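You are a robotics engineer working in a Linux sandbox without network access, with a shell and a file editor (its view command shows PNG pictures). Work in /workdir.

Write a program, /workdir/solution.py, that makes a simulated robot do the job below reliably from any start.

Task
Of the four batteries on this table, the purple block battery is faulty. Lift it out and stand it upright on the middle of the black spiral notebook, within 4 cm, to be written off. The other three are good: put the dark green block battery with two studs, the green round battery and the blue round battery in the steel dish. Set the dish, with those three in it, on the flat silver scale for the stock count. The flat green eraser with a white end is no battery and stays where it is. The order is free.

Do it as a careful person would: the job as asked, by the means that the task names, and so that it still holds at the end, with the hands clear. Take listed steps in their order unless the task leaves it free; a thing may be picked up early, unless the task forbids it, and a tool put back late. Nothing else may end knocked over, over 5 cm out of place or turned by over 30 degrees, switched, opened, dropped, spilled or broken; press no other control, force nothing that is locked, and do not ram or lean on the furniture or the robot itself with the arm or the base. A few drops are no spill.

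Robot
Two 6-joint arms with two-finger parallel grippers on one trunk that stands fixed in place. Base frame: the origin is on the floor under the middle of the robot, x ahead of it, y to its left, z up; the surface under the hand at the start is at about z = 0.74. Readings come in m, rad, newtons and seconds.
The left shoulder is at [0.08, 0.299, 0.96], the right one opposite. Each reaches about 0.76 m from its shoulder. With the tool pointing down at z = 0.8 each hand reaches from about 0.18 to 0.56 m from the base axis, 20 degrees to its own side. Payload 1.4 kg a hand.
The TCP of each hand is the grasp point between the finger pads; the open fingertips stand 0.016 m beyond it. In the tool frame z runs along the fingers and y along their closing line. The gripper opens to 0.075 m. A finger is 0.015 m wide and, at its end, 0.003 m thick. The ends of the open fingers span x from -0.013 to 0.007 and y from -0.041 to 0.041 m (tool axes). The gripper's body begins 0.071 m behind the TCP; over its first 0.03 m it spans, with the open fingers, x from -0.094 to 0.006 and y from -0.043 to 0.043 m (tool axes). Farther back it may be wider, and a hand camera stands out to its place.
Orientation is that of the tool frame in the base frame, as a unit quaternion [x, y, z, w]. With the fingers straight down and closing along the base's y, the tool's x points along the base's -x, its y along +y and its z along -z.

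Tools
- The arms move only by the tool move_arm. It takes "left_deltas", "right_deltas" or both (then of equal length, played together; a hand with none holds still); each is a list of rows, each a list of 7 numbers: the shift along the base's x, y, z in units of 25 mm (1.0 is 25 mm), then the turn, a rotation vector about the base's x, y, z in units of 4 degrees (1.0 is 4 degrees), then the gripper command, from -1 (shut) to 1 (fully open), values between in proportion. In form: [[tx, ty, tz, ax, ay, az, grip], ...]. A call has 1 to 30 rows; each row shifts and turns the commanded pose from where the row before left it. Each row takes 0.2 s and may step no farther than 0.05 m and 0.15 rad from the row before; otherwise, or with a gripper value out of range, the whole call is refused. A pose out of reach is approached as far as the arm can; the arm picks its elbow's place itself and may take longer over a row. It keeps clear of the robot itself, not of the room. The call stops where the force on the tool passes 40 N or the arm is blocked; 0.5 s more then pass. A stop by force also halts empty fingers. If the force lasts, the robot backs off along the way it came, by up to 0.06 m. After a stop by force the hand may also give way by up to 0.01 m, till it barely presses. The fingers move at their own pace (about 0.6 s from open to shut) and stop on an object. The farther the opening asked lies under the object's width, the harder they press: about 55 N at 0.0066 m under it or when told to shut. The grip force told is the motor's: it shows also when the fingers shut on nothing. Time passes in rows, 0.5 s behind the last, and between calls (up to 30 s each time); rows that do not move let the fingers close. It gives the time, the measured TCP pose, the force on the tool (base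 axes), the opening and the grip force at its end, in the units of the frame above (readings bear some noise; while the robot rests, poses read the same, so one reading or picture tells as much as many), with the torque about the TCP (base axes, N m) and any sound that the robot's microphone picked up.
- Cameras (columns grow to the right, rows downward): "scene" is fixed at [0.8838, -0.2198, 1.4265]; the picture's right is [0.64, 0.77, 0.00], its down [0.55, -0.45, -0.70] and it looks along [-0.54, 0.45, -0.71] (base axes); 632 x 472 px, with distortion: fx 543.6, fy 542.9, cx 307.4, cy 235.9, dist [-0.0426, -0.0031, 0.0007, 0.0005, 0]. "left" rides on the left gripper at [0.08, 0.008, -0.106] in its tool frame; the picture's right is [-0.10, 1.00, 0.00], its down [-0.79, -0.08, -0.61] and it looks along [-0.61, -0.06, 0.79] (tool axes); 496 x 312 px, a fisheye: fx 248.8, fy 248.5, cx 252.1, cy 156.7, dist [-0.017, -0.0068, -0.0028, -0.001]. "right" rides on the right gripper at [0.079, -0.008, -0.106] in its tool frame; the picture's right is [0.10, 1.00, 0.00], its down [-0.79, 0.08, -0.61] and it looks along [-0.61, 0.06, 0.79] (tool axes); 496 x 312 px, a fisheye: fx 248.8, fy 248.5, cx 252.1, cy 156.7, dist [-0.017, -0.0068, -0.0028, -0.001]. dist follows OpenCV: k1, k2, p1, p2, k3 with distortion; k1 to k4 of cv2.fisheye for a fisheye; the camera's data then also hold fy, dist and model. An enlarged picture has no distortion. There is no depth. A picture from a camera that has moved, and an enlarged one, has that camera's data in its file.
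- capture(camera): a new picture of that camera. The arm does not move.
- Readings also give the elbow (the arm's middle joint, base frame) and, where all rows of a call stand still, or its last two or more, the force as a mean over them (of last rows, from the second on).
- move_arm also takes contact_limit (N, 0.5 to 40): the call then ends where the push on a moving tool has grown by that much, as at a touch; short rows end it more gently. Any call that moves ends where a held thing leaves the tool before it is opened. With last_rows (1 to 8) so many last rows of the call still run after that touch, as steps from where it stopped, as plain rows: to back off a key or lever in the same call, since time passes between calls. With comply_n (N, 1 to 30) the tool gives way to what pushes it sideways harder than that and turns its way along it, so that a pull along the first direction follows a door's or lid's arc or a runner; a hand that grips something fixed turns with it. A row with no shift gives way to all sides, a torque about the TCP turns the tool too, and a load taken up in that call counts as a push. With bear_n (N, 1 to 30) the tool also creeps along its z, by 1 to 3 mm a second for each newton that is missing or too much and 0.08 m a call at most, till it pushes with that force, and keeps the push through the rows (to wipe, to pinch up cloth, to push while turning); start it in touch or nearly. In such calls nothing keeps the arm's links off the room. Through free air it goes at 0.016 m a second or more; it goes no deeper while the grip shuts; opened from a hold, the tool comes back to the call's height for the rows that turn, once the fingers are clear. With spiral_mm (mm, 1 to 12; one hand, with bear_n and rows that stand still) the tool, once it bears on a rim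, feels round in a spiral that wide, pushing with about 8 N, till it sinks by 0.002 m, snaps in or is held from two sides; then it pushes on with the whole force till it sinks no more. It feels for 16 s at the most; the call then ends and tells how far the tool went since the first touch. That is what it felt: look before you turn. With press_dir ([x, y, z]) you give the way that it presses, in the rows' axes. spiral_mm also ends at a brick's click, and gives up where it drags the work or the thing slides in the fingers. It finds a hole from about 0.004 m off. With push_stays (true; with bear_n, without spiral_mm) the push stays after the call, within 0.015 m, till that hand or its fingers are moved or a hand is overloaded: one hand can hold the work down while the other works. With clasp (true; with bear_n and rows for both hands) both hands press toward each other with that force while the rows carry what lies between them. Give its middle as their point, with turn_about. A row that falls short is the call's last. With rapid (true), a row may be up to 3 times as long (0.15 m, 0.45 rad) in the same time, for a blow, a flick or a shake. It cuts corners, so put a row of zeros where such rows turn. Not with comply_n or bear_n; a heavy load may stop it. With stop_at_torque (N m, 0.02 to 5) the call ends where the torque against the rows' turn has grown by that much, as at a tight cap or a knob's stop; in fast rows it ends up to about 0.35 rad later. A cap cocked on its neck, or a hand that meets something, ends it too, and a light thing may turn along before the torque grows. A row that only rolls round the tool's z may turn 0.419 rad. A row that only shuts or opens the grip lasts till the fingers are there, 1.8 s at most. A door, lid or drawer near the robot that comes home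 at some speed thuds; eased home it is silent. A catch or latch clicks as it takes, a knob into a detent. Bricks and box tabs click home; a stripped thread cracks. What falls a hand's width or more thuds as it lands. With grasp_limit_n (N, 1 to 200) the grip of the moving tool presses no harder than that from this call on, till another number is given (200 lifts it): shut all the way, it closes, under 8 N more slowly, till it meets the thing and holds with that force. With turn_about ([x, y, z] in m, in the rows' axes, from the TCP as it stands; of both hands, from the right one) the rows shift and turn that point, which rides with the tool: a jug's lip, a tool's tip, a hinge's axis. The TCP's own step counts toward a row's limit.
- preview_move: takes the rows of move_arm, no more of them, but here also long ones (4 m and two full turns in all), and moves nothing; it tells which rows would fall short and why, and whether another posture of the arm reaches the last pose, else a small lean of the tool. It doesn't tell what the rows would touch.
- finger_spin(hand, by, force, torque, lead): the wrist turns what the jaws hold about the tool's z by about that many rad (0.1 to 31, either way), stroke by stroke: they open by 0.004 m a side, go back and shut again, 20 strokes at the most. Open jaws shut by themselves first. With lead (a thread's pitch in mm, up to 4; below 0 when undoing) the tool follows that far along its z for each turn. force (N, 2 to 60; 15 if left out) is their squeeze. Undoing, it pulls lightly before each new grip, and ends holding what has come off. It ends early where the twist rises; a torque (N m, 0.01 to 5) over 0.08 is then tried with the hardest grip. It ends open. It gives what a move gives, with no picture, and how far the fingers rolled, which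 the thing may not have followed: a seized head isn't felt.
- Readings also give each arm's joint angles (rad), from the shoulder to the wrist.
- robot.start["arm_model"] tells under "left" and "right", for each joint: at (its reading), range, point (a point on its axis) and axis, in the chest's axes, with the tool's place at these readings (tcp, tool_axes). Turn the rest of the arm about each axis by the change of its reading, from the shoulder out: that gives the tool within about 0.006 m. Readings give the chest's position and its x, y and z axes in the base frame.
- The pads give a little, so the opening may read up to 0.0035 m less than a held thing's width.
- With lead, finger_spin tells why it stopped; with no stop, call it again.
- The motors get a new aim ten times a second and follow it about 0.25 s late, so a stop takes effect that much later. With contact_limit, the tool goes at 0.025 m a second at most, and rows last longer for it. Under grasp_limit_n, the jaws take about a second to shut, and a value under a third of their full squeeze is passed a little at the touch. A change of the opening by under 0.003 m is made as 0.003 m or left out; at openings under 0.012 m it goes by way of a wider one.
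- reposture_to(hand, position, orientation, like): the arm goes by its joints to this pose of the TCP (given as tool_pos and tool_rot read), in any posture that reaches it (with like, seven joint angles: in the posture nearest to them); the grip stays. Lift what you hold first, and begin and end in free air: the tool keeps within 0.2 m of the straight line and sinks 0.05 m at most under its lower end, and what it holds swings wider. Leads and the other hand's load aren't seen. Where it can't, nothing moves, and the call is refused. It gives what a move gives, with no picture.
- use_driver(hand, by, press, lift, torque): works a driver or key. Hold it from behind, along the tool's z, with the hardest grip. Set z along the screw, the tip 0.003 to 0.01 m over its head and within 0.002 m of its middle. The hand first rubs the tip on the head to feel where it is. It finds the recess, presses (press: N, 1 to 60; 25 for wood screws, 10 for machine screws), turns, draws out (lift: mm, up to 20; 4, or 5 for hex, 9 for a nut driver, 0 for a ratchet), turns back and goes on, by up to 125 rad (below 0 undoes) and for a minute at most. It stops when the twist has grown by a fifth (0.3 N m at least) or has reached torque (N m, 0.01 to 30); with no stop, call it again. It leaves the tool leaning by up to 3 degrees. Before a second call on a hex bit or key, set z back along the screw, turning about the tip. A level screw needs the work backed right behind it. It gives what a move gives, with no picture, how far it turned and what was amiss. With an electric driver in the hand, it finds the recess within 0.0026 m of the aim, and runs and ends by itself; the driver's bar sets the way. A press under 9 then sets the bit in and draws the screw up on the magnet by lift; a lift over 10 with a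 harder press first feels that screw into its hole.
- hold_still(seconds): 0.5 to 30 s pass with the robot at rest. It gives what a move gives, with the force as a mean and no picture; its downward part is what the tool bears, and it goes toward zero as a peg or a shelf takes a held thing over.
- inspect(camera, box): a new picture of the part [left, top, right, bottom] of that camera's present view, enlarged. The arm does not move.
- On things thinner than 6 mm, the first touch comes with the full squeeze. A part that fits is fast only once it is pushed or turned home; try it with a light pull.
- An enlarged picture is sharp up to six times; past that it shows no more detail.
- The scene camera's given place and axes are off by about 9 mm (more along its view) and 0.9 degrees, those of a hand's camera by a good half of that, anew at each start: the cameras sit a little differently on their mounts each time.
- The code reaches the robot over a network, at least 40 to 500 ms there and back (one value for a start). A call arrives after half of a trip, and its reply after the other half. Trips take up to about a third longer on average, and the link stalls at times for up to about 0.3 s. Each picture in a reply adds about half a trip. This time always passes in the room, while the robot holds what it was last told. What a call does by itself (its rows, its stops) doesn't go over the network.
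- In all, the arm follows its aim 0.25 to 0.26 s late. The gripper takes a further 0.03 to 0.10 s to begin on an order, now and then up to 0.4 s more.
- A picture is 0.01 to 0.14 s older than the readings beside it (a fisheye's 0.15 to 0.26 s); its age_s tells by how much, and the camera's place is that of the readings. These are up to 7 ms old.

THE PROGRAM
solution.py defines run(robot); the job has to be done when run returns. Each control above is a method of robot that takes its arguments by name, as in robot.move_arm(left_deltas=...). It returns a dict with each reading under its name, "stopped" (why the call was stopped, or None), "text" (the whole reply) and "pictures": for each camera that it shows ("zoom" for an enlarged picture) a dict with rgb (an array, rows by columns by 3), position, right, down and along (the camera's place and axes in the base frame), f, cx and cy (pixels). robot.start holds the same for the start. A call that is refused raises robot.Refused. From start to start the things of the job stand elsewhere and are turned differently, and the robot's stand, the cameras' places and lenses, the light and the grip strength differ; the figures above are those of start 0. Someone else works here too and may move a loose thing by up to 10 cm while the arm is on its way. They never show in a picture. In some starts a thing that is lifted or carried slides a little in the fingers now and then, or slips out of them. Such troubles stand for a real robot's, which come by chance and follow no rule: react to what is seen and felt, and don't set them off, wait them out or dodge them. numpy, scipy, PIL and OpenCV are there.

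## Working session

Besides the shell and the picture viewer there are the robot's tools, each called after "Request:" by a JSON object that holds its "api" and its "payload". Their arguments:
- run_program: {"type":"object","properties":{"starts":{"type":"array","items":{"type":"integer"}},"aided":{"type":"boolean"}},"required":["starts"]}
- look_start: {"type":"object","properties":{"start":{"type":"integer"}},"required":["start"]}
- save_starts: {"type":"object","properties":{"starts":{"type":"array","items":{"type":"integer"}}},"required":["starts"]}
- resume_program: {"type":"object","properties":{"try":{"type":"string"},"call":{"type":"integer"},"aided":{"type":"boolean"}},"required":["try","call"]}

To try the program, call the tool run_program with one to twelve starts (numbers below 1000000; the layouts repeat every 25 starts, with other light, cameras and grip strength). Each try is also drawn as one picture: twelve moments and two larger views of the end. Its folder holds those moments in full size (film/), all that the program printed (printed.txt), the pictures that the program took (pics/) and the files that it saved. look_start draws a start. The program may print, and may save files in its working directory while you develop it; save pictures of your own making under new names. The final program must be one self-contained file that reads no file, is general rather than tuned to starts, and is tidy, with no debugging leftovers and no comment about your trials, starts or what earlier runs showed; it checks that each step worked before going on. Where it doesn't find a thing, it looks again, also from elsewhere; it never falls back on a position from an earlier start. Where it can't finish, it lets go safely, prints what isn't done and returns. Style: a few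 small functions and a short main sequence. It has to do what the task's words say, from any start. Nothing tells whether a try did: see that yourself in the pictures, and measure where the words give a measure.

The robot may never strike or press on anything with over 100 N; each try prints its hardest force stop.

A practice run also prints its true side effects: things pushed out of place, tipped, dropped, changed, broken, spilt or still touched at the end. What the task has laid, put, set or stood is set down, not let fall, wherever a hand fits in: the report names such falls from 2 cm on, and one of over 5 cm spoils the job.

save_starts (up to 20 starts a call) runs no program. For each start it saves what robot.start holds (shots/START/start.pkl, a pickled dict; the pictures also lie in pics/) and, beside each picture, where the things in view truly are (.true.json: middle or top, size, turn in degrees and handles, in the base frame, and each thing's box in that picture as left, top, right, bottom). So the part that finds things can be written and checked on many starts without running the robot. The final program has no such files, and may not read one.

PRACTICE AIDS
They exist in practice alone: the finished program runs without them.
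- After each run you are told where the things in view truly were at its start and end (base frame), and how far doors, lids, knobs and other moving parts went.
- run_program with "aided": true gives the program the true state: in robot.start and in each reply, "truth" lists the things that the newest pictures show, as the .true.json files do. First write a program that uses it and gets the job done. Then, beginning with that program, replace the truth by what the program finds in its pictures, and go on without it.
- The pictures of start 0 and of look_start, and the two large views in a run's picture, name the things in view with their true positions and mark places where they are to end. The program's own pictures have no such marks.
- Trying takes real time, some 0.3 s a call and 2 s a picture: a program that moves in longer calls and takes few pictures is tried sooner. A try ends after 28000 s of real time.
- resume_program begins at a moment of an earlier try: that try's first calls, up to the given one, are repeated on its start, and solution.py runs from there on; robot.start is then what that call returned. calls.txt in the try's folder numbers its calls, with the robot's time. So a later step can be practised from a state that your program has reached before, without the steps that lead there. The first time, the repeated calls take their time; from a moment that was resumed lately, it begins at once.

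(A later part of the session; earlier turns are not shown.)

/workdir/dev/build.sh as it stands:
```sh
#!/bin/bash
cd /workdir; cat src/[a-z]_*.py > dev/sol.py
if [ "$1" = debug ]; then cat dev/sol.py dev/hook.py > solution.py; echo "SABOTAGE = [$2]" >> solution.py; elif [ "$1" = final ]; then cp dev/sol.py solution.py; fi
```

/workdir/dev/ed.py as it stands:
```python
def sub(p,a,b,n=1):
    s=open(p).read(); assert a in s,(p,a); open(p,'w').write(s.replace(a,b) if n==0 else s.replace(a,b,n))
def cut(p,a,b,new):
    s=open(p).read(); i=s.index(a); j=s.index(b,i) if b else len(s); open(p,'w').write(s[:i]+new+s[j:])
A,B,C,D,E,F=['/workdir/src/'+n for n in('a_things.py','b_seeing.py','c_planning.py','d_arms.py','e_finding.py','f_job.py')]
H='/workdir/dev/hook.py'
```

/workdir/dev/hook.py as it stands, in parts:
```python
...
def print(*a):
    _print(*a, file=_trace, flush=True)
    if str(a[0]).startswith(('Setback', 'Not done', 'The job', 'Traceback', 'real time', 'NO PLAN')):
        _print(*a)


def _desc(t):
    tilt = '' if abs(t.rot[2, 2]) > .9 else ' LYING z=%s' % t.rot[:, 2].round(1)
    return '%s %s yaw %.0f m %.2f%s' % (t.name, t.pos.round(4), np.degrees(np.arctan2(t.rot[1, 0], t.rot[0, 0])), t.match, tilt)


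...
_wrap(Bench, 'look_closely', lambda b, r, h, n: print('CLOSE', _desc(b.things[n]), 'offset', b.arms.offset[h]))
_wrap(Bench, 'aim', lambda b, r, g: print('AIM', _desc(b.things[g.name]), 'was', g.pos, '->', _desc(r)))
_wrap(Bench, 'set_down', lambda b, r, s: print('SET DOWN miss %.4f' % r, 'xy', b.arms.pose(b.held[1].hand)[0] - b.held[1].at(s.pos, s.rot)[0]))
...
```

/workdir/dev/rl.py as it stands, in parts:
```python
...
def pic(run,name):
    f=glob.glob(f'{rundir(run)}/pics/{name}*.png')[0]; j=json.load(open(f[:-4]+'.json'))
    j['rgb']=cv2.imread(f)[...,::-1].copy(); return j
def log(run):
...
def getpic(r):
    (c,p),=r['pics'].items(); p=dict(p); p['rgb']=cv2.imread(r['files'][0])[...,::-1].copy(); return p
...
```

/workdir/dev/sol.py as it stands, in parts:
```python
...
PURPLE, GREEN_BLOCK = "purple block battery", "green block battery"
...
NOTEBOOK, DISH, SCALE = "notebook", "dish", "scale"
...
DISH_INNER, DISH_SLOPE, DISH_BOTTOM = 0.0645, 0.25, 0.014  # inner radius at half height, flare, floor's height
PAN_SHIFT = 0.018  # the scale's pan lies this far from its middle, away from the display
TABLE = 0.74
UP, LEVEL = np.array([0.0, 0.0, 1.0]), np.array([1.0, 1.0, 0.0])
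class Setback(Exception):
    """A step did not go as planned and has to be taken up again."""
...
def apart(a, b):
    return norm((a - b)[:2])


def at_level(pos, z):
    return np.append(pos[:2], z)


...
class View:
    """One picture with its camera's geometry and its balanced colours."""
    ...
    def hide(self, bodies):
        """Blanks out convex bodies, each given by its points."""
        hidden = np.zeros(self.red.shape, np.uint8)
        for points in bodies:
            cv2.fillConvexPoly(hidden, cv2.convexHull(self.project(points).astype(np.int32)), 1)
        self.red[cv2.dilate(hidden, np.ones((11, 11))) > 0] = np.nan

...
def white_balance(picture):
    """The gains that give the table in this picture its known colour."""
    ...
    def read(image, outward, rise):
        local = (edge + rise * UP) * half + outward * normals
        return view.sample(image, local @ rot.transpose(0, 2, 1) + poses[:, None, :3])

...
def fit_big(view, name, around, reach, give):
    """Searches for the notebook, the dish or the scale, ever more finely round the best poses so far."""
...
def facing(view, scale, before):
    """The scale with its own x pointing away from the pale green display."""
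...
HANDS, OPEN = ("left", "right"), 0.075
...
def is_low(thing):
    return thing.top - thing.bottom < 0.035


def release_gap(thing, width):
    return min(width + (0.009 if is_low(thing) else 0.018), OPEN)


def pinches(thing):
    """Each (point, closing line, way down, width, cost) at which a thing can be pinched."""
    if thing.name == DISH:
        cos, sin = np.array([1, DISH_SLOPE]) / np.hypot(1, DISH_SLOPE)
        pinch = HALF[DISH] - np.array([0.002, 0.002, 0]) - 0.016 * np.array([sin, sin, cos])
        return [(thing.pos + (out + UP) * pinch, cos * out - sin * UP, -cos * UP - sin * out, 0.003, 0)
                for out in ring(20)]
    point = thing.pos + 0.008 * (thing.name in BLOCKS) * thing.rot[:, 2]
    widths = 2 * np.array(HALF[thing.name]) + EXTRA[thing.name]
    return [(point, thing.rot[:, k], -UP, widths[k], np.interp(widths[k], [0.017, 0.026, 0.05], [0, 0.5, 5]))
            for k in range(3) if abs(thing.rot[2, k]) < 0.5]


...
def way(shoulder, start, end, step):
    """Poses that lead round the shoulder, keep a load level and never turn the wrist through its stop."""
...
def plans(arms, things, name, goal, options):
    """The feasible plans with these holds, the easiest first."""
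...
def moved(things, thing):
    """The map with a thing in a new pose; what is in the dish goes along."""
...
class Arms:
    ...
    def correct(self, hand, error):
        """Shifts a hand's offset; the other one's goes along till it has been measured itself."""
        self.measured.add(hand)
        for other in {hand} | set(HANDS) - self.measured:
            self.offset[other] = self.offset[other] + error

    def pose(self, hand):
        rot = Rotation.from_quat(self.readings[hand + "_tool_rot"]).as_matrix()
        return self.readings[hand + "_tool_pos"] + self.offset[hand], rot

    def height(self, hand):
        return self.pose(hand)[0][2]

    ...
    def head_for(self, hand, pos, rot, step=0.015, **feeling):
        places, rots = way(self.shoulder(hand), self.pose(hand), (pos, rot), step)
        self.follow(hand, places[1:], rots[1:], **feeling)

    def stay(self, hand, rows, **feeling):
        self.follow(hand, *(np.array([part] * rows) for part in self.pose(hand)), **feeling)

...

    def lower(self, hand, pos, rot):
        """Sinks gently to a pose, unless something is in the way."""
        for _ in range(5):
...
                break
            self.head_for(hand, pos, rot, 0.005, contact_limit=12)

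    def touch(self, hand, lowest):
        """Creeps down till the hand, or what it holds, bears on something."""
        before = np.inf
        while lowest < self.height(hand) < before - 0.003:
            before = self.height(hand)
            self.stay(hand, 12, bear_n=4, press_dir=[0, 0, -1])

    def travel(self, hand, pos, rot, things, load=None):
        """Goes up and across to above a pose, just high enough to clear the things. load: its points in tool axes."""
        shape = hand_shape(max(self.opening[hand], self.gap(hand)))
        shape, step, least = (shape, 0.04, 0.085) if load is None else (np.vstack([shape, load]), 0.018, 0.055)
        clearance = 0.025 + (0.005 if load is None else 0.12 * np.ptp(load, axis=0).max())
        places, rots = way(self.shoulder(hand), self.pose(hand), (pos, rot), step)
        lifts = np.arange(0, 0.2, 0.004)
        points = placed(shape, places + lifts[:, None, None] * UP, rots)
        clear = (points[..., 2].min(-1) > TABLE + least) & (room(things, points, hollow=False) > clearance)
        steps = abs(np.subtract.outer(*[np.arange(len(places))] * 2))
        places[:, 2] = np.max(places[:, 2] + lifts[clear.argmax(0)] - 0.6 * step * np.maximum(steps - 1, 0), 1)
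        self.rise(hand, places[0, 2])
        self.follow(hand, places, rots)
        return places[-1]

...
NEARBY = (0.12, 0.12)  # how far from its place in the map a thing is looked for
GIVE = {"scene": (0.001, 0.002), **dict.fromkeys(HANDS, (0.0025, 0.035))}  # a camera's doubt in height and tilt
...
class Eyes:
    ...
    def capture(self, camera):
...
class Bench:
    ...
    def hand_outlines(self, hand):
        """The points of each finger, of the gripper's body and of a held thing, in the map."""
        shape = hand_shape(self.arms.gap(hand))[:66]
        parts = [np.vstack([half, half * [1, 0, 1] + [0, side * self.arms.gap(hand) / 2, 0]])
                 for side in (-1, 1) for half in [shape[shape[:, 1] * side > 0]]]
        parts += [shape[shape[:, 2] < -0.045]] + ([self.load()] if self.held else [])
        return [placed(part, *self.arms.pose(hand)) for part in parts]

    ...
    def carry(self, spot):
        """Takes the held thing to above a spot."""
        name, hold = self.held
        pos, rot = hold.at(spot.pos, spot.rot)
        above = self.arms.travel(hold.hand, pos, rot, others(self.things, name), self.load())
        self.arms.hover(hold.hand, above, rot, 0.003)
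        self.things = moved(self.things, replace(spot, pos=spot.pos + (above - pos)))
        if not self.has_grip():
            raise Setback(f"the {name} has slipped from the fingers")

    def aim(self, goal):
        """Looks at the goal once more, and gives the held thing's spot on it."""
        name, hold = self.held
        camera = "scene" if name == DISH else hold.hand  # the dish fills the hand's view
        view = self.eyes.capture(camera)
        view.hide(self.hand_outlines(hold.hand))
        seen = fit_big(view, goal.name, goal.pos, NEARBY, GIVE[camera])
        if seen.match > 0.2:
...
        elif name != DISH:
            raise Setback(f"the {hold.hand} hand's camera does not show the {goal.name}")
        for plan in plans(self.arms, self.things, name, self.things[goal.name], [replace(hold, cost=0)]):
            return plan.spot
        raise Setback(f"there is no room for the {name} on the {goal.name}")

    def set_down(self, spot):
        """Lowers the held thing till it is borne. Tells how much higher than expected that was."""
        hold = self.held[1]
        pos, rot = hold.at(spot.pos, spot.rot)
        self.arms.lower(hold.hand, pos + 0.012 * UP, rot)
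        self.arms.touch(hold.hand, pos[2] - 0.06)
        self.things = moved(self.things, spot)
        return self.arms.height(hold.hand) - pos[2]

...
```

View /workdir/runs/010_start12/film.png

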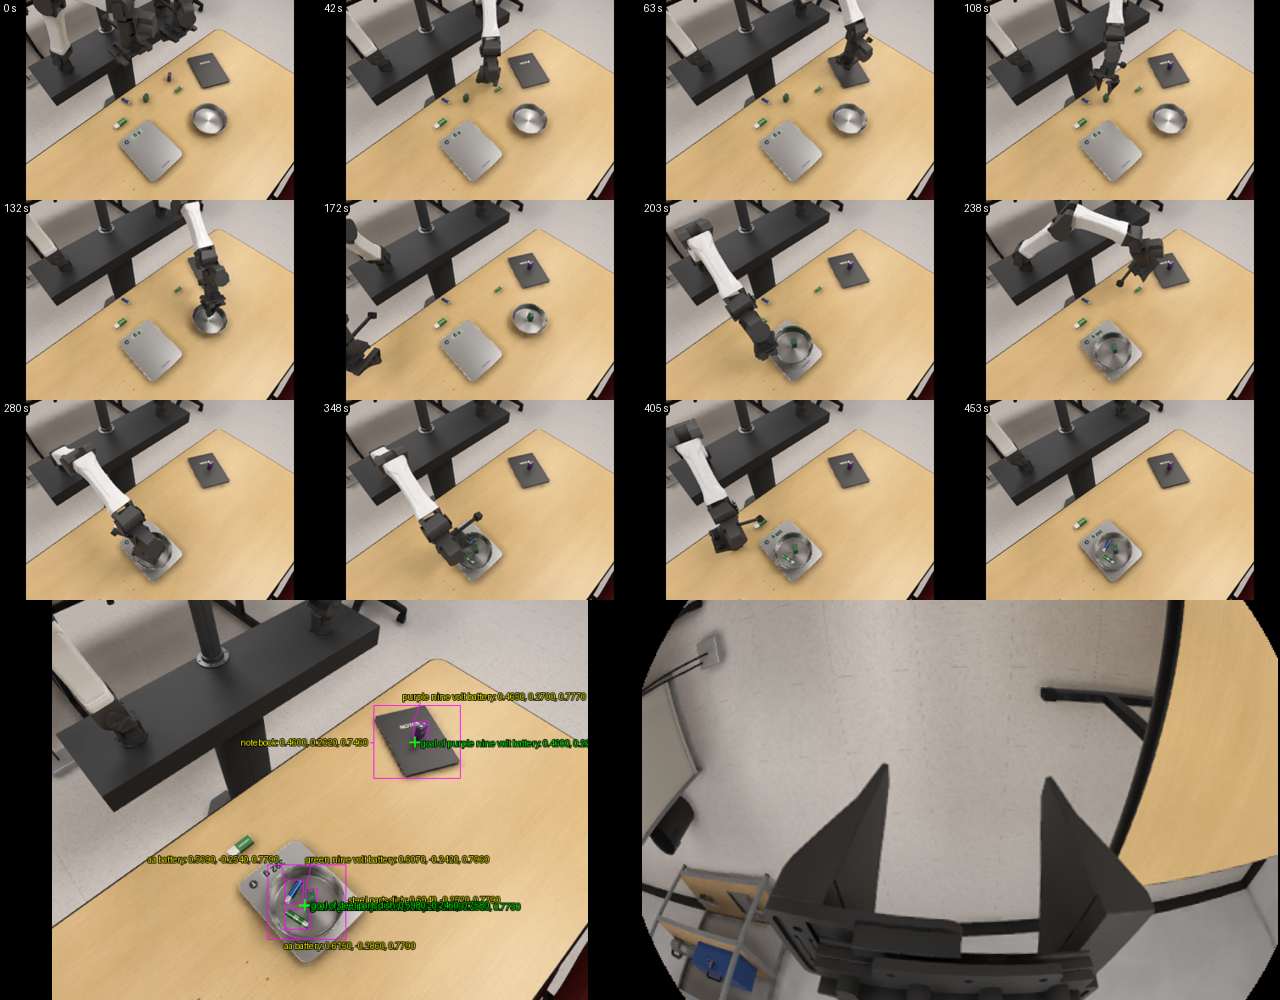

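```bash
cd /workdir/dev; cat > /tmp/a.py <<'E'
import sys,re; sys.path.insert(0,'/workdir/dev')
from rl import *
L=log('010_start12')
for i in range(64,73):
    n,k,r=L[i-1]; print(i,r['left_tool_pos'],r['left_tool_rot'],r['left_joint angles'],r['left_force'],r['left_wrist_torque'],np.array(k['left_deltas']).sum(0).round(2),[(a,b) for a,b in r.items() if 'reach' in a])
print(L[69][2]['text'][:600])
for run in sorted(glob.glob('/workdir/runs/010_*')):
  L=log(run.split('/')[-1])
  for i,(n,k,r) in enumerate(L):
    if 'out of reach' in r['text']:
        h='left' if 'left_deltas' in k else 'right'
        print(run[-8:],i+1,h,len(k[h+'_deltas']),[a for a in k if 'delt' not in a],'prev',[a for a in L[i-1][1] if 'delt' not in a],r[h+'_tool_pos'],r[h+'_joint angles'],[b for a,b in r.items() if 'reach' in a],'next dz',(np.array(L[i+1][2].get(h+'_tool_pos',[0,0,0]))-r[h+'_tool_pos']))
E
python3 /tmp/a.py | cut -c1-420
```

```text
64 [0.643, 0.0361, 0.8484] [0.211, 0.901, -0.089, 0.37] [0.419, 1.079, 0.0, 0.869, 0.415, 1.539, -0.028] [3.4, -2.0, 0.6] [0.0, 0.07, 0.05] [-0.01  0.04  0.    0.01 -0.06 -0.17 -1.  ] []
65 [0.6463, 0.0365, 0.8106] [0.209, 0.899, -0.089, 0.375] [0.415, 1.126, 0.0, 0.939, 0.286, 1.538, -0.028] [0.4, -1.0, 1.8] [0.05, 0.05, 0.05] [  0.03  -0.02  -1.93   0.02  -0.09   0.02 -10.  ] []
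66 [0.6437, 0.0354, 0.7985] [0.214, 0.898, -0.087, 0.375] [0.421, 1.134, 0.0, 0.967, 0.25, 1.541, -0.035] [-6.4, 3.9, 2.2] [-0.08, 0.0, 0.02] [-0.11 -0.03 -0.41  0.08  0.05 -0.03 -3.  ] []
67 [0.6511, 0.0332, 0.7864] [0.211, 0.89, -0.091, 0.393] [0.419, 1.166, 0.0, 0.983, 0.164, 1.539, -0.035] [-2.3, 1.2, 4.5] [0.05, 0.15, 0.01] [  0.   0.   0.   0.   0.   0. -12.] []
68 [0.656, 0.031, 0.7864] [0.21, 0.885, -0.093, 0.405] [0.419, 1.176, 0.0, 0.979, 0.131, 1.539, -0.035] [-6.8, 3.9, 6.0] [0.06, 0.19, -0.01] [  0.   0.   0.   0.   0.   0. -12.] []
69 [0.6576, 0.0306, 0.7892] [0.21, 0.884, -0.093, 0.408] [0.417, 1.173, 0.0, 0.976, 0.127, 1.539, -0.035] [0.2, 0.0, -0.5] [0.01, 0.03, 0.04] [ 0.    0.    0.    0.    0.    0.   -0.14] [('left hand out of reach, approached as far as the arm can', "row 1 (row 1: the arm can't take that pose from this posture; short by 0.0 m and 0.07 rad)")]
70 [0.6542, 0.0318, 0.7785] [0.209, 0.882, -0.094, 0.412] [0.419, 1.171, 0.0, 1.031, 0.066, 1.541, -0.033] [-5.6, 2.3, 0.7] [-0.07, -0.07, -0.01] [ 0.    0.    1.    0.   -0.    0.   -0.14] []
71 [0.6516, 0.0343, 0.7915] [0.21, 0.885, -0.093, 0.406] [0.417, 1.136, 0.0, 1.038, 0.108, 1.539, -0.035] [1.0, -0.8, -1.5] [-0.07, -0.1, 0.05] [ 0.   -0.    1.    0.   -0.    0.   -0.14] []
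72 [0.6538, 0.0315, 0.8198] [0.21, 0.883, -0.094, 0.41] [0.419, 1.098, 0.0, 1.0, 0.178, 1.539, -0.033] [7.9, -3.0, -1.6] [0.01, 0.05, -0.01] [ 0.1  -0.1   1.2  -0.08 -0.18  0.01 -0.22] []
clock: 140.4
left_tool_pos: [0.6542, 0.0318, 0.7785]
left_tool_rot: [0.209, 0.882, -0.094, 0.412]
left_force: [-5.6, 2.3, 0.7]
left_wrist_torque: [-0.07, -0.07, -0.01]
left_finger_gap: 0.035
left_finger_force: 0.1
left_joint angles: [0.419, 1.171, 0.0, 1.031, 0.066, 1.541, -0.033]
left_elbow: [0.3, 0.193, 1.063]
right_tool_pos: [0.0424, -0.5594, 0.9404]
right_tool_rot: [0.736, 0.677, 0.001, -0.002]
right_force: [0.2, 1.2, -0.8]
right_wrist_torque: [0.0, 0.02, -0.02]
right_finger_gap: 0.075
right_finger_force: 0.1
right_joint angles: [-1.639, 0.136, 0.0, 1.838, 1.171, 1.573, 0.016]
right_elbow:
0_start1 34 left 2 [] prev ['bear_n', 'press_dir'] [0.4836, 0.3142, 0.8038] [0.073, 0.721, 0.0, 1.56, 0.84, 1.58, -1.503] ["row 1 (row 1: the arm can't take that pose from this posture; short by 0.0 m and 0.052 rad)"] next dz [-0.0153  0.0001 -0.0007]
0_start1 193 right 2 [] prev ['bear_n', 'press_dir'] [0.5298, -0.2208, 0.7924] [0.278, 0.763, 0.0, 1.576, 0.536, 1.627, -1.347] ["row 1 (row 1: the arm can't take that pose from this posture; short by 0.0 m and 0.052 rad)"] next dz [0.006  0.0009 0.0144]
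_start12 69 left 2 [] prev ['bear_n', 'press_dir'] [0.6576, 0.0306, 0.7892] [0.417, 1.173, 0.0, 0.976, 0.127, 1.539, -0.035] ["row 1 (row 1: the arm can't take that pose from this posture; short by 0.0 m and 0.07 rad)"] next dz [-0.0034  0.0012 -0.0107]
0_start6 110 left 2 [] prev ['bear_n', 'press_dir'] [0.5939, 0.0328, 0.7968] [0.438, 1.038, 0.0, 1.093, 0.365, 1.421, -0.222] ["row 1 (row 1: the arm can't take that pose from this posture; short by 0.0 m and 0.052 rad)"] next dz [-0.0091  0.0045 -0.0105]
```

```bash
cd /workdir/dev; cat > /tmp/a.py <<'E'
import sys,re; sys.path.insert(0,'/workdir/dev')
from rl import *
from scipy.spatial.transform import Rotation as R
for run in sorted(glob.glob('/workdir/runs/010_*')):
  L=log(run.split('/')[-1]); out=[]
  for i,(n,k,r) in enumerate(L):
    if n=='move_arm' and i and 'bear_n' in L[i-1][1] and 'bear_n' not in k:
        h='left' if 'left_deltas' in k else 'right'
        if k[h+'_deltas'][-1][6]<-.99: continue
        P=[np.array(L[j][2][h+'_tool_pos']) for j in (i-1,i,i+1,i+2)]; rot=R.from_quat(r[h+'_tool_rot']).as_matrix()
        j=i-1
        while 'bear_n' in L[j][1]: j-=1
        P0=np.array(L[j][2][h+'_tool_pos']); dr=np.degrees((R.from_quat(L[j][2][h+'_tool_rot']).inv()*R.from_quat(L[i-1][2][h+'_tool_rot'])).magnitude())
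        f=lambda d:'%.0f/%.0f'%(np.hypot(*d[:2])*1e3,d[2]*1e3)
        out.append(f"{'*' if 'out of reach' in r['text'] else ''}g{L[i-1][2][h+'_finger_gap']*1e3:.0f} touch {f(P[0]-P0)} r{dr:.0f} F{L[i-1][2][h+'_force'][2]:.0f} open {f(P[1]-P[0])} up {f(P[2]-P[1])}")
  print(run[-3:],' | '.join(out))
E
python3 /tmp/a.py | cut -c1-420
```

```text
rt1 *g16 touch 1/-0 r0 F6 open 1/1 up 15/-1 | g13 touch 6/-8 r2 F7 open 1/2 up 1/-0 | g25 touch 12/-13 r3 F6 open 8/-22 up 9/2 | g13 touch 6/-16 r1 F6 open 2/-1 up 1/1 | *g4 touch 8/-8 r2 F4 open 1/0 up 6/14
t12 g16 touch 2/-9 r0 F6 open 0/1 up 9/1 | *g16 touch 13/-12 r4 F6 open 2/3 up 4/-11 | g4 touch 7/-7 r3 F4 open 1/0 up 5/10 | g13 touch 5/-15 r1 F7 open 1/1 up 2/-1 | g13 touch 3/-15 r1 F8 open 1/1 up 5/5 | g13 touch 4/-16 r1 F6 open 0/2 up 5/0
t14 g16 touch 6/-8 r2 F6 open 1/2 up 5/-4 | g13 touch 3/-16 r1 F6 open 1/2 up 1/0 | g13 touch 5/-16 r1 F6 open 1/1 up 1/0 | g16 touch 10/-7 r2 F7 open 1/2 up 11/-7 | g2 touch 6/-10 r2 F2 open 5/0 up 2/9
t15 g16 touch 0/-13 r0 F6 open 0/-7 up 8/16 | g13 touch 2/-18 r1 F7 open 2/0 up 1/5 | g13 touch 6/-9 r2 F6 open 1/-1 up 0/2 | g16 touch 3/-2 r1 F4 open 1/-5 up 9/3 | g5 touch 1/-6 r2 F4 open 7/1 up 6/11
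t16 g25 touch 3/-16 r0 F7 open 2/-5 up 9/14 | g13 touch 2/-14 r0 F8 open 1/-1 up 10/2 | g13 touch 2/-10 r1 F6 open 4/0 up 7/1 | g25 touch 2/-12 r1 F6 open 3/-13 up 5/13 | g5 touch 0/-3 r0 F2 open 3/-1 up 5/16
t17 g16 touch 2/-10 r0 F6 open 1/-5 up 8/12 | g13 touch 10/-34 r3 F6 open 0/-2 up 2/2 | g13 touch 5/-12 r1 F6 open 2/0 up 0/2 | g25 touch 11/-6 r3 F4 open 2/-1 up 16/-6 | g3 touch 3/-8 r1 F3 open 7/2 up 5/10
t19 g16 touch 1/-15 r0 F7 open 1/0 up 6/11 | g13 touch 9/-21 r2 F6 open 2/0 up 2/1 | g13 touch 1/-19 r1 F8 open 4/1 up 9/5 | g13 touch 5/-19 r1 F6 open 0/-2 up 1/1 | g25 touch 11/-7 r3 F5 open 0/1 up 11/-8 | g2 touch 2/-7 r1 F5 open 1/0 up 5/13
t22 g25 touch 14/-22 r3 F6 open 3/-9 up 9/2 | g13 touch 2/-13 r0 F6 open 1/1 up 5/0 | g13 touch 0/-18 r0 F7 open 2/1 up 2/3 | g25 touch 1/-17 r0 F6 open 0/0 up 5/2 | g2 touch 1/-1 r0 F4 open 4/-1 up 3/10
t24 g16 touch 1/-16 r1 F7 open 0/2 up 7/-0 | g13 touch 4/-17 r1 F7 open 2/-0 up 6/1 | g16 touch 11/-6 r3 F6 open 6/-19 up 8/4 | g13 touch 2/-11 r0 F6 open 1/1 up 3/4 | g13 touch 8/-14 r2 F7 open 2/0 up 0/2 | g4 touch 5/-12 r2 F4 open 8/-0 up 5/12
rt4 g16 touch 2/-17 r1 F6 open 1/1 up 6/-1 | g13 touch 1/-17 r0 F7 open 4/0 up 8/16 | g13 touch 1/-12 r0 F8 open 2/0 up 0/2 | g13 touch 4/-13 r1 F8 open 3/0 up 1/2 | g16 touch 7/-15 r3 F6 open 1/-8 up 5/2 | g5 touch 7/-8 r2 F3 open 8/2 up 4/10
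rt6 g16 touch 2/-14 r0 F8 open 1/1 up 5/2 | g13 touch 8/-14 r2 F6 open 0/2 up 0/0 | *g16 touch 10/-3 r3 F7 open 1/2 up 10/-10 | g13 touch 2/-9 r1 F6 open 2/1 up 0/0 | g13 touch 2/-15 r0 F6 open 2/2 up 0/0 | g6 touch 1/-6 r1 F3 open 3/-0 up 4/10
rt9 g25 touch 3/-17 r0 F7 open 2/-11 up 8/9 | g13 touch 2/-17 r0 F8 open 4/1 up 10/1 | g13 touch 1/-19 r0 F7 open 2/-0 up 0/1 | g16 touch 3/-1 r1 F5 open 5/-13 up 7/4 | g2 touch 3/-9 r1 F5 open 9/0 up 4/9
```

```bash
cd /workdir/dev; grep -B26 "Setback: the fingers" ../runs/010_start14/trace.txt | grep -vE "inspect|TRUE" | cut -c1-200 | tail -22; cat > /tmp/a.py <<'E'
import sys,re; sys.path.insert(0,'/workdir/dev')
from rl import *
for run in sorted(glob.glob('/workdir/runs/010_*')):
    run=run.split('/')[-1]
    txt=open(f'/workdir/runs/{run}/trace.txt').read().split('\n')
    L=log(run); last=None; g=S.white_balance(pic(run,'000_scene'))
    for i,l in enumerate(txt):
        m=re.match(r"\s+#(\d+) capture \{'camera': 'scene'",l)
        if m: last=int(m.group(1))
        if l.startswith('AIM scale'):
            r=L[last-1][2]; T={t['name']:t for t in r['truth']}; d=np.array(T['steel parts dish']['centre']); 
            T0={t['name']:t for t in L[-1][2]['truth']}
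            sc=np.array([float(x) for x in re.search(r'\[(.*?)\]',l).group(1).split()])
            pan=[t for c in L if 'truth' in c[2] for t in c[2]['truth'] if t['name']=='bench scale pan'][-1]['top']
            es=sc+[.018,0,0]-pan
            v=S.View(getpic(r),g); f=S.fit_big(v,S.DISH,d+[0,0,.004]+es*[1,1,0],(.04,.04),(.0025,.035))
            print(run,re.search(r'm ([\d.]+)',l).group(1),'scale err',(es[:2]*1e3).round(),'dish rel err',((f.pos-d-es)[:2]*1e3).round(),round(f.match,2),'tilt',T['steel parts dish']['tilt'],'z',d[2],'true rel',((d-pan)[:2]*1e3).round())
E
python3 /tmp/a.py
```

```text
      green block battery [0.5716 0.0155 0.7765] yaw 55 m 0.66
LINE UP dish [0.5572 0.0144 0.761 ] yaw 0 m 0.68 offset [ 0.0104 -0.0043  0.    ] mount [-0.0016  0.0006 -0.0006]
  #191 r n=1 d=[-1.4  2.7  0. ] g=-0.33 -> t=287.1 [0.4902, -0.0233, 0.8175] F[-0.6, -1.3, -1.8] gap 0.0248  
  #192 r n=9 d=[ -0.1   0.8 -43.3] g=-0.33 12-> t=289.6 [0.4945, -0.0184, 0.8028] F[1.3, -0.5, 7.4] gap 0.0248  
  #193 r n=1 d=[ 0.  -0.  11.2] g=-0.33 -> t=290.5 [0.4944, -0.0185, 0.8037] F[-0.4, -2.1, 4.8] gap 0.0248  
  #194 r n=1 d=[ 0.1  0.1 10.3] g=-0.33 -> t=291.4 [0.4944, -0.0185, 0.8042] F[-0.9, 0.2, 0.5] gap 0.0245  
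  #195 r n=1 d=[0.1 0.1 9.8] g=-0.33 -> t=292.2 [0.4891, -0.0212, 0.8051] F[-3.2, -1.5, -1.5] gap 0.0248  
  #196 r n=1 d=[5.4 2.8 8.9] g=-0.33 -> t=293.1 [0.4952, -0.0182, 0.8135] F[-4.8, -4.0, -0.7] gap 0.0248  
  #197 r n=1 d=[-5.1 -4.3  0.5] g=-0.33 -> t=294.0 [0.4922, -0.0209, 0.8145] F[9.4, 4.2, -1.2] gap 0.0248  
  #198 capture {'camera': 'right'}
  seen by right
      blue round battery [0.5588 0.0429 0.7611] yaw -4 m 0.99
      green round battery [ 0.5406 -0.0105  0.7611] yaw 138 m 0.82
      green block battery [0.5711 0.0129 0.7765] yaw 54 m 0.65
LINE UP dish [0.5572 0.0144 0.761 ] yaw 0 m 0.65 offset [ 0.0112 -0.0046  0.    ] mount [-0.0016  0.0006 -0.0006]
  #202 r n=1 d=[-2.9 -1.3  0. ] g=-0.33 -> t=296.5 [0.4892, -0.0221, 0.8139] F[5.5, 2.5, -1.6] gap 0.0248  
  #203 r n=8 d=[  0.1  -0.1 -39.7] g=-0.33 12-> t=298.8 [0.4937, -0.0198, 0.8022] F[-1.1, -1.6, 7.2] gap 0.0248  
  #204 r n=1 d=[ 0.   0.  11.8] g=-0.33 -> t=299.6 [0.4936, -0.0198, 0.8032] F[-2.7, -2.5, 4.0] gap 0.0248  
  #205 r n=1 d=[ 0.1  0.  10.8] g=-0.33 -> t=300.5 [0.4902, -0.0215, 0.8035] F[1.9, 2.5, -0.9] gap 0.0248  
  #206 r n=1 d=[ 3.5  1.7 10.5] g=-0.33 -> t=301.4 [0.4898, -0.0215, 0.8045] F[-1.5, -0.8, -2.1] gap 0.0248  
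  #207 r n=1 d=[3.9 1.7 9.5] g=-0.33 -> t=302.3 [0.494, -0.0205, 0.8125] F[-4.8, -3.1, -1.5] gap 0.0248  
Setback: the fingers do not get down round the dish
010_start1 0.38 scale err [-14. -10.] dish rel err [16.  3.] 0.71 tilt 4 z 0.832 true rel [-4.  5.]
010_start12 0.34 scale err [-0.  4.] dish rel err [0. 1.] 0.77 tilt 4 z 0.826 true rel [ 1. -2.]
010_start14 0.40 scale err [10.  2.] dish rel err [6. 6.] 0.78 tilt 6 z 0.828 true rel [-1. -9.]
010_start15 0.35 scale err [-4.  5.] dish rel err [6. 5.] 0.75 tilt 6 z 0.824 true rel [-6. 21.]
010_start16 0.41 scale err [ -8. -11.] dish rel err [15. -3.] 0.78 tilt 9 z 0.826 true rel [ 6. 20.]
010_start17 0.46 scale err [-7. -9.] dish rel err [4. 6.] 0.79 tilt 5 z 0.832 true rel [-1.  5.]
010_start19 0.51 scale err [-7. -4.] dish rel err [9. 4.] 0.75 tilt 3 z 0.838 true rel [-6.  5.]
010_start22 0.29 scale err [ 0. -4.] dish rel err [ 2. -3.] 0.73 tilt 6 z 0.816 true rel [ 1. -6.]
010_start24 0.47 scale err [8. 1.] dish rel err [3. 3.] 0.7 tilt 5 z 0.83 true rel [-4. 12.]
010_start4 0.46 scale err [  9. -20.] dish rel err [1. 6.] 0.59 tilt 5 z 0.834 true rel [ 0. -6.]
010_start6 0.38 scale err [2. 1.] dish rel err [ 2. -6.] 0.76 tilt 7 z 0.839 true rel [-8. 16.]
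010_start9 0.55 scale err [ 11. -31.] dish rel err [3. 4.] 0.79 tilt 3 z 0.832 true rel [ -5. -22.]
```

```bash
cd /workdir/dev; cat > /tmp/a.py <<'E'
import sys,re; sys.path.insert(0,'/workdir/dev')
from rl import *
from scipy.spatial.transform import Rotation as R
for run in sorted(glob.glob('/workdir/runs/010_*')):
    run=run.split('/')[-1]
    txt=open(f'/workdir/runs/{run}/trace.txt').read().split('\n')
    L=log(run); last=None; grip=None
    for i,l in enumerate(txt):
        m=re.match(r"\s+#(\d+) ",l)
        if m: last=int(m.group(1))
        if l.startswith('GRIPPED dish'): grip=last
        if l.startswith('AIM scale'):
            k=L[grip-1][1]; h='left' if 'left_deltas' in k else 'right'
            def rel(j,jt):
                r=L[j-1][2]; T={t['name']:t for t in L[jt-1][2]['truth']}; d=np.array(T['steel parts dish']['centre'])
                rot=R.from_quat(r[h+'_tool_rot']).as_matrix(); return (d-r[h+'_tool_pos'])@rot*1e3,d-r[h+'_tool_pos'],rot
            jt=max(j for j in range(1,grip) if L[j-1][0]=='capture')
            a,da,ra=rel(grip,jt); b,db,rb=rel(last-1,last)
            pan=[t for c in L if 'truth' in c[2] for t in c[2]['truth'] if t['name']=='bench scale pan'][-1]['top']
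            end=[t for c in L if c[0]=='capture' for t in c[2]['truth'] if t['name']=='steel parts dish'][-1]['centre']
            u=db[:2]/np.linalg.norm(db[:2]); w=np.array([-u[1],u[0]]); e=(np.array(end)-pan)[:2]*1e3
            print(run,h[0],'tool-frame at grip',a.round(),'change',(b-a).round(),'u',u.round(1),'end err along/across %.0f %.0f'%(e@u,e@w))
E
python3 /tmp/a.py
```

```text
010_start1 r tool-frame at grip [ -6. -62.  30.] change [-6.  0.  1.] u [1.  0.2] end err along/across -4 3
010_start12 r tool-frame at grip [19. 60. 30.] change [ 0.  1. -0.] u [0.3 0.9] end err along/across -4 -8
010_start14 r tool-frame at grip [-4. 53. 35.] change [-6.  6.  2.] u [1.  0.3] end err along/across 4 -7
010_start15 r tool-frame at grip [ 24. -68.  32.] change [-14.   7.   7.] u [ 0.8 -0.6] end err along/across -13 13
010_start16 r tool-frame at grip [ 11. -52.  33.] change [-13. -11.   3.] u [ 0.8 -0.7] end err along/across -20 13
010_start17 r tool-frame at grip [10. 50. 31.] change [ 4. 10.  4.] u [0.5 0.9] end err along/across 3 1
010_start19 r tool-frame at grip [ -4. -65.  33.] change [-7.  5.  2.] u [ 1.  -0.3] end err along/across -6 4
010_start22 r tool-frame at grip [-2. 61. 35.] change [-4.  0.  9.] u [1.  0.1] end err along/across 1 -4
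010_start24 r tool-frame at grip [  2. -63.  32.] change [-7.  3.  4.] u [ 0.9 -0.4] end err along/across -0 11
010_start4 r tool-frame at grip [ 8. 59. 30.] change [1. 0. 1.] u [0.9 0.5] end err along/across 0 -8
010_start6 r tool-frame at grip [ -4. -50.  31.] change [-7. -5.  4.] u [1.  0.2] end err along/across -3 20
010_start9 r tool-frame at grip [ 5. 62. 32.] change [-11.  -3.  -1.] u [1.  0.1] end err along/across -0 -19
```

```bash
cd /workdir/dev; cat > /tmp/a.py <<'E'
import sys,re; sys.path.insert(0,'/workdir/dev')
from rl import *
ims=[]
for run in sorted(glob.glob('/workdir/runs/010_*')):
    run=run.split('/')[-1]
    txt=open(f'/workdir/runs/{run}/trace.txt').read().split('\n')
    L=log(run); last=None; g=S.white_balance(pic(run,'000_scene'))
    for i,l in enumerate(txt):
        m=re.match(r"\s+#(\d+) capture \{'camera': 'scene'",l)
        if m: last=int(m.group(1))
        if l.startswith('AIM scale'):
            r=L[last-1][2]; T={t['name']:t for t in r['truth']}; d=np.array(T['steel parts dish']['centre']); 
            V=[np.array([float(x) for x in s.split()]) for s in re.findall(r'\[(.*?)\]',l)]
            pan=[t for c in L if 'truth' in c[2] for t in c[2]['truth'] if t['name']=='bench scale pan'][-1]['top']
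            es=V[1]+[.018,0,0]-pan
            v=S.View(getpic(r),g); u=(d-v.origin)[:2]; u/=np.linalg.norm(u); M=np.array([u,[-u[1],u[0]]]); out=''
            for give in ((.001,.002),(.001,.08)):
                f=S.fit_big(v,S.DISH,d+es*[1,1,0],(.04,.04),give); out+=' %s %.2f'%((M@(f.pos-d-es)[:2]*1e3).round(),f.match)
            print(run,'aim-survey',((V[0]-V[1])[:2]*1e3).round(),'dish rel err (along view, across)',out)
E
python3 /tmp/a.py
```

```text
010_start1 aim-survey [-9. -1.] dish rel err (along view, across)  [-6.  1.] 0.68 [0. 0.] 0.72
010_start12 aim-survey [ 0. -1.] dish rel err (along view, across)  [ 1. -0.] 0.72 [-0. -1.] 0.77
010_start14 aim-survey [-1. -0.] dish rel err (along view, across)  [-5. -1.] 0.78 [-2. -1.] 0.77
010_start15 aim-survey [-2. -1.] dish rel err (along view, across)  [-3.  1.] 0.73 [-3.  1.] 0.74
010_start16 aim-survey [-9.  1.] dish rel err (along view, across)  [-1. -0.] 0.60 [-5. -0.] 0.79
010_start17 aim-survey [-1. -1.] dish rel err (along view, across)  [-4. -1.] 0.78 [-4. -1.] 0.79
010_start19 aim-survey [ 0. -0.] dish rel err (along view, across)  [-8.  0.] 0.71 [-7. -0.] 0.76
010_start22 aim-survey [-1.  1.] dish rel err (along view, across)  [-3. -0.] 0.68 [-1. -0.] 0.74
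010_start24 aim-survey [0. 0.] dish rel err (along view, across)  [-6.  1.] 0.57 [-2.  0.] 0.69
010_start4 aim-survey [-0. -1.] dish rel err (along view, across)  [-2. -1.] 0.53 [-1. -2.] 0.60
010_start6 aim-survey [-1.  0.] dish rel err (along view, across)  [-9.  2.] 0.65 [-6.  3.] 0.79
010_start9 aim-survey [-0.  4.] dish rel err (along view, across)  [-5. -1.] 0.78 [-5. -1.] 0.79
```

```bash
cd /workdir/dev; cat > /tmp/e.py <<'E'
import sys; sys.path.insert(0,'/workdir/dev')
from ed import *
sub(C,'''    return min(width + (0.009 if is_low(thing) else 0.018), OPEN)''','''    return OPEN if thing.name == PURPLE else min(width + (0.009 if is_low(thing) else 0.026), OPEN)''')
sub(C,'HALF[DISH] - np.array([0.002, 0.002, 0]) - 0.016','HALF[DISH] + 0.002 * LEVEL - 0.016')
cut(D,'    def lower(','    def travel(','''    def lower(self, hand, pos, rot):
        """Sinks gently to a pose, making up for its drift stage by stage, unless something is in the way."""
        for _ in range(3 + int((self.height(hand) - pos[2]) / 0.02)):
            if self.height(hand) < pos[2] + 0.004 or self.readings[hand + "_force"][2] > 6:
                break
            self.head_for(hand, at_level(pos, max(pos[2], self.height(hand) - 0.028)), rot, 0.005, contact_limit=12)

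    def touch(self, hand, lowest):
        """Creeps down till the hand, or what it holds, bears on something, and then eases the push."""
        before = np.inf
        while lowest < self.height(hand) < before - 0.003:
            before = self.height(hand)
            self.stay(hand, 12, bear_n=4, press_dir=[0, 0, -1])
        self.stay(hand, 12, bear_n=1, press_dir=[0, 0, -1])

''')
sub(F,'''replace(spot, pos=spot.pos + (above - pos)))''','''replace(spot, pos=spot.pos + self.arms.pose(hold.hand)[0] - pos))''')
cut(F,'    def aim(','    def set_down(','''    def aim_battery(self, goal):
        """Finds the goal once more, with the camera of the hand that is above it."""
        name, hold = self.held
        view = self.eyes.capture(hold.hand)
        view.hide(self.hand_outlines(hold.hand))
        seen = fit_big(view, goal.name, goal.pos, NEARBY, GIVE[hold.hand])
        if seen.match < 0.2:
            raise Setback(f"the {hold.hand} hand's camera does not show the {goal.name}")
        self.things = {**moved(self.things, replace(seen, rot=goal.rot)), name: self.things[name]}

    def aim_dish(self, goal):
        """Finds the carried dish and the scale under it with the scene camera, since the dish fills the hand's view."""
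        hand, view = self.held[1].hand, self.eyes.capture("scene")
        expected = self.things[DISH].pos - DISH_DROOP * UP
        dish = fit_big(view, DISH, expected, (0.04, 0.04), (0.001, 0.08))
        if dish.match > 0.45:
            self.arms.correct(hand, dish.pos - expected)
        view.hide(self.hand_outlines(hand))
        scale = fit_big(view, SCALE, goal.pos, NEARBY, GIVE["scene"])
        if scale.match > 0.25 and apart(scale.pos, goal.pos) > 0.015:
            self.things[SCALE] = facing(view, scale, goal)

    def aim(self, goal):
        """Looks at the goal once more, and gives the held thing's spot on it."""
        name, hold = self.held
        (self.aim_dish if name == DISH else self.aim_battery)(goal)
        for plan in plans(self.arms, self.things, name, self.things[goal.name], [replace(hold, cost=0)]):
            return plan.spot
        raise Setback(f"there is no room for the {name} on the {goal.name}")

''')
sub(A,'''PAN_SHIFT =''','''DISH_DROOP = 0.006  # held by its wall, the dish hangs this much lower than it stood
PAN_SHIFT =''')
sub(H,"'->', _desc(r)))","'->', _desc(r), 'offset', b.arms.offset[b.held[1].hand], 'held at', b.things[b.held[0]].pos))")
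E
python3 /tmp/e.py; bash build.sh debug PURPLE; cat > t_open.py <<'E'
from rl import *
from scipy.spatial.transform import Rotation as R
for run in sorted(glob.glob(f'/workdir/runs/{sys.argv[1]}_*')):
  L=log(run.split('/')[-1]); out=[]
  for i,(n,k,r) in enumerate(L):
    if n=='move_arm' and i and 'bear_n' in L[i-1][1] and 'bear_n' not in k:
        h='left' if 'left_deltas' in k else 'right'
        P=[np.array(L[j][2][h+'_tool_pos']) for j in (i-2,i-1,i,i+1)]
        f=lambda d:'%.0f/%.0f'%(np.hypot(*d[:2])*1e3,d[2]*1e3)
        out.append(f"{'*' if 'out of reach' in r['text'] else ''}g{L[i-1][2][h+'_finger_gap']*1e3:.0f} F{L[i-2][2][h+'_force'][2]:.0f}>{L[i-1][2][h+'_force'][2]:.0f} ease {f(P[1]-P[0])} {'shut' if k[h+'_deltas'][-1][6]<-.99 else 'open'} {f(P[2]-P[1])} up {f(P[3]-P[2])}")
  print(run[-3:],' | '.join(out))
E
```

```text
(no output)
```

Request:
{"api": "run_program", "payload": {"starts": [2,5,7,10,11,13], "aided": true}}

```text
start 2: the program ran to its end; ended at 539 s after 325 calls; force stops 0; side effects: none; picture: runs/011_start2/film.png
truly, at the start (base frame, m): purple nine volt battery middle [0.371, -0.044, 0.764], turned 93.0 degrees; notebook middle [0.443, 0.302, 0.746], turned 125.0 degrees; green nine volt battery middle [0.365, -0.103, 0.764], turned -16.0 degrees; steel parts dish middle [0.514, -0.058, 0.761], turned 68.0 degrees; aa battery middle [0.366, 0.007, 0.747], turned -137.0 degrees; aa battery middle [0.277, -0.121, 0.747], turned -79.0 degrees; bench scale pan top [0.518, -0.26, 0.758], turned -90.0 degrees; bench scale tare button middle [0.414, -0.315, 0.759], slid to -0.0 (shut 0.0, open 0.002); eraser middle [0.32, -0.28, 0.746], turned -90.0 degrees; bench scale middle [0.5, -0.26,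 0.749], turned -90.0 degrees
truly, at the end (base frame, m): purple nine volt battery middle [0.436, 0.31, 0.777], turned 13.0 degrees; notebook middle [0.444, 0.301, 0.746], turned 126.0 degrees; green nine volt battery middle [0.517, -0.303, 0.796], turned 31.0 degrees; steel parts dish middle [0.515, -0.261, 0.779], turned 49.0 degrees; aa battery middle [0.551, -0.227, 0.779], turned 134.0 degrees; aa battery middle [0.546, -0.251, 0.779], turned 121.0 degrees; bench scale pan top [0.518, -0.26, 0.758], turned -90.0 degrees; eraser middle [0.32, -0.28, 0.746], turned -90.0 degrees
truly, parts that move: bench scale tare button slides from 0 (shut) to 2 (open) mm: -0 at the start, -0 to -0 on the way, -0 at the end
Setback: the purple block battery is 3 cm from where it was expected
Setback: sabotage purple block battery
Setback: the blue round battery is 5 cm from where it was expected
Setback: the purple block battery is 3 cm from where it was expected
Setback: the dish is 3 cm from where it was expected
The job is done.
real time 484 s, cpu 93 s

start 5: the program ran to its end; ended at 512 s after 285 calls; force stops 0; side effects: none; picture: runs/011_start5/film.png
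truly, at the start (base frame, m): purple nine volt battery middle [0.293, 0.271, 0.764], turned -107.0 degrees; notebook middle [0.475, 0.449, 0.746], turned 148.0 degrees; green nine volt battery middle [0.316, 0.191, 0.764], turned 164.0 degrees; steel parts dish middle [0.488, 0.141, 0.761], turned 2.0 degrees; aa battery middle [0.475, 0.259, 0.747], turned 105.0 degrees; aa battery middle [0.277, 0.073, 0.747], turned -176.0 degrees; bench scale pan top [0.548, -0.033, 0.758], turned -90.0 degrees; eraser middle [0.35, -0.053, 0.746], turned -90.0 degrees; bench scale tare button middle [0.444, -0.088, 0.759], slid to -0.0 (shut 0.0, open 0.002); bench scale middle [0.53, -0.033, 0.749], turned -90.0 degrees
truly, at the end (base frame, m): purple nine volt battery middle [0.475, 0.454, 0.777], turned -62.0 degrees; notebook middle [0.483, 0.451, 0.746], turned 145.0 degrees; green nine volt battery middle [0.585, -0.074, 0.796], turned -119.0 degrees; steel parts dish middle [0.542, -0.048, 0.779], turned 61.0 degrees; aa battery middle [0.569, -0.037, 0.779], turned -157.0 degrees; aa battery middle [0.556, -0.081, 0.779], turned 150.0 degrees; bench scale pan top [0.548, -0.033, 0.758], turned -90.0 degrees
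truly, parts that move: bench scale tare button slides from 0 (shut) to 2 (open) mm: -0 at the start, -0 to -0 on the way, -0 at the end
Setback: sabotage purple block battery
The job is done.
real time 455 s, cpu 74 s

start 7: the program ran to its end; ended at 407 s after 267 calls; force stops 0; side effects: none; picture: runs/011_start7/film.png
truly, at the start (base frame, m): purple nine volt battery middle [0.268, 0.176, 0.764], turned -157.0 degrees; notebook middle [0.407, 0.428, 0.746], turned 164.0 degrees; green nine volt battery middle [0.242, -0.013, 0.764], turned 132.0 degrees; steel parts dish middle [0.504, 0.085, 0.761], turned -178.0 degrees; aa battery middle [0.301, 0.244, 0.747], turned 50.0 degrees; aa battery middle [0.25, -0.066, 0.747], turned -94.0 degrees; bench scale pan top [0.498, -0.14, 0.758], turned -90.0 degrees; eraser middle [0.3, -0.16, 0.746], turned -90.0 degrees; bench scale tare button middle [0.394, -0.195, 0.759], slid to -0.0 (shut 0.0, open 0.002); bench scale middle [0.48, -0.14, 0.749], turned -90.0 degrees
truly, at the end (base frame, m): purple nine volt battery middle [0.415, 0.43, 0.777], turned -153.0 degrees; notebook middle [0.421, 0.435, 0.746], turned 160.0 degrees; green nine volt battery middle [0.509, -0.15, 0.796], turned 162.0 degrees; steel parts dish middle [0.497, -0.14, 0.779], turned 167.0 degrees; aa battery middle [0.485, -0.157, 0.779], turned -27.0 degrees; aa battery middle [0.466, -0.107, 0.779], turned 30.0 degrees; bench scale pan top [0.498, -0.14, 0.758], turned -90.0 degrees
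truly, parts that move: bench scale tare button slides from 0 (shut) to 2 (open) mm: -0 at the start, -0 to -0 on the way, -0 at the end; far swivel chair seat turns from 0 (shut) to 360 (open) degrees: 0 at the start, 0 to 0 on the way, 0 at the end
Setback: the purple block battery is 3 cm from where it was expected
Setback: sabotage purple block battery
The job is done.
real time 364 s, cpu 59 s

start 10: the program ran to its end; ended at 907 s after 489 calls; force stops 0; side effects: none; picture: runs/011_start10/film.png
truly, at the start (base frame, m): purple nine volt battery middle [0.281, -0.056, 0.764], turned -47.0 degrees; notebook middle [0.406, 0.209, 0.746], turned 178.0 degrees; green nine volt battery middle [0.354, -0.221, 0.764], turned 18.0 degrees; steel parts dish middle [0.512, -0.071, 0.761], turned 36.0 degrees; aa battery middle [0.364, -0.048, 0.747], turned 22.0 degrees; aa battery middle [0.278, -0.247, 0.747], turned 33.0 degrees; bench scale pan top [0.548, -0.348, 0.758], turned -90.0 degrees; eraser middle [0.35, -0.368, 0.746], turned -90.0 degrees; bench scale tare button middle [0.444, -0.403, 0.759], slid to -0.0 (shut 0.0, open 0.002); bench scale middle [0.53, -0.348, 0.749], turned -90.0 degrees
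truly, at the end (base frame, m): purple nine volt battery middle [0.306, -0.149, 0.748], turned 7.0 degrees; notebook middle [0.405, 0.209, 0.746], turned 178.0 degrees; green nine volt battery middle [0.564, -0.333, 0.796], turned 34.0 degrees; steel parts dish middle [0.554, -0.352, 0.779], turned -5.0 degrees; aa battery middle [0.567, -0.399, 0.779], turned 19.0 degrees; aa battery middle [0.539, -0.336, 0.779], turned -114.0 degrees; bench scale pan top [0.548, -0.348, 0.758], turned -90.0 degrees; eraser middle [0.35, -0.368, 0.746], turned -90.0 degrees
truly, parts that move: bench scale tare button slides from 0 (shut) to 2 (open) mm: -0 at the start, -0 to -0 on the way, -0 at the end
Setback: the purple block battery is 3 cm from where it was expected
Setback: sabotage purple block battery
Setback: the blue round battery is 3 cm from where it was expected
Setback: the purple block battery is 3 cm from where it was expected
Setback: the purple block battery is 3 cm from where it was expected
Setback: the left hand's camera does not show the purple block battery
Setback: the fingers do not get down round the purple block battery
Not done: the purple block battery is not seen on or in the notebook
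real time 824 s, cpu 178 s

start 11: the program ran to its end; ended at 314 s after 210 calls; force stops 0; side effects: battery purple was dropped, not set down; purple nine volt battery was let fall 6 cm into its place; picture: runs/011_start11/film.png
truly, at the start (base frame, m): purple nine volt battery middle [0.239, -0.132, 0.764], turned 154.0 degrees; notebook middle [0.449, 0.103, 0.746], turned -145.0 degrees; green nine volt battery middle [0.236, -0.322, 0.764], turned -72.0 degrees; steel parts dish middle [0.445, -0.203, 0.761], turned -177.0 degrees; aa battery middle [0.34, -0.084, 0.747], turned -134.0 degrees; aa battery middle [0.288, -0.259, 0.747], turned 164.0 degrees; bench scale pan top [0.498, -0.387, 0.758], turned -90.0 degrees; eraser middle [0.3, -0.407, 0.746], turned -90.0 degrees; bench scale tare button middle [0.394, -0.442, 0.759], slid to -0.0 (shut 0.0, open 0.002); bench scale middle [0.48, -0.387, 0.749], turned -90.0 degrees
truly, at the end (base frame, m): purple nine volt battery middle [0.463, 0.116, 0.777], turned 61.0 degrees; notebook middle [0.449, 0.103, 0.746], turned -145.0 degrees; green nine volt battery middle [0.491, -0.379, 0.796], turned 5.0 degrees; steel parts dish middle [0.508, -0.386, 0.779], turned -144.0 degrees; aa battery middle [0.54, -0.386, 0.779], turned -88.0 degrees; aa battery middle [0.497, -0.407, 0.779], turned 158.0 degrees; bench scale pan top [0.498, -0.387, 0.758], turned -90.0 degrees; eraser middle [0.3, -0.407, 0.746], turned -90.0 degrees; bench scale tare button middle [0.394, -0.442, 0.759], slid to -0.0 (shut 0.0, open 0.002)
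truly, parts that move: bench scale tare button slides from 0 (shut) to 2 (open) mm: -0 at the start, -0 to -0 on the way, -0 at the end
Setback: sabotage purple block battery
The job is done.
real time 271 s, cpu 24 s

start 13: the program ran to its end; ended at 417 s after 252 calls; force stops 0; side effects: none; picture: runs/011_start13/film.png
truly, at the start (base frame, m): purple nine volt battery middle [0.226, 0.239, 0.764], turned 4.0 degrees; notebook middle [0.362, 0.474, 0.746], turned 146.0 degrees; green nine volt battery middle [0.298, 0.11, 0.764], turned -37.0 degrees; steel parts dish middle [0.45, 0.158, 0.761], turned 93.0 degrees; aa battery middle [0.296, 0.193, 0.747], turned 25.0 degrees; aa battery middle [0.309, 0.055, 0.747], turned -115.0 degrees; bench scale pan top [0.498, -0.027, 0.758], turned -90.0 degrees; eraser middle [0.3, -0.047, 0.746], turned -90.0 degrees; bench scale tare button middle [0.394, -0.082, 0.759], slid to -0.0 (shut 0.0, open 0.002); bench scale middle [0.48, -0.027, 0.749], turned -90.0 degrees
truly, at the end (base frame, m): purple nine volt battery middle [0.343, 0.467, 0.777], turned 14.0 degrees; notebook middle [0.358, 0.472, 0.746], turned 144.0 degrees; green nine volt battery middle [0.517, -0.028, 0.796], turned -62.0 degrees; steel parts dish middle [0.5, -0.033, 0.779], turned 142.0 degrees; aa battery middle [0.483, -0.032, 0.779], turned 49.0 degrees; aa battery middle [0.496, -0.063, 0.779], turned 1.0 degrees; bench scale pan top [0.498, -0.027, 0.758], turned -90.0 degrees
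truly, parts that move: bench scale tare button slides from 0 (shut) to 2 (open) mm: -0 at the start, -0 to -0 on the way, -0 at the end
Setback: sabotage purple block battery
The job is done.
real time 370 s, cpu 57 s
```

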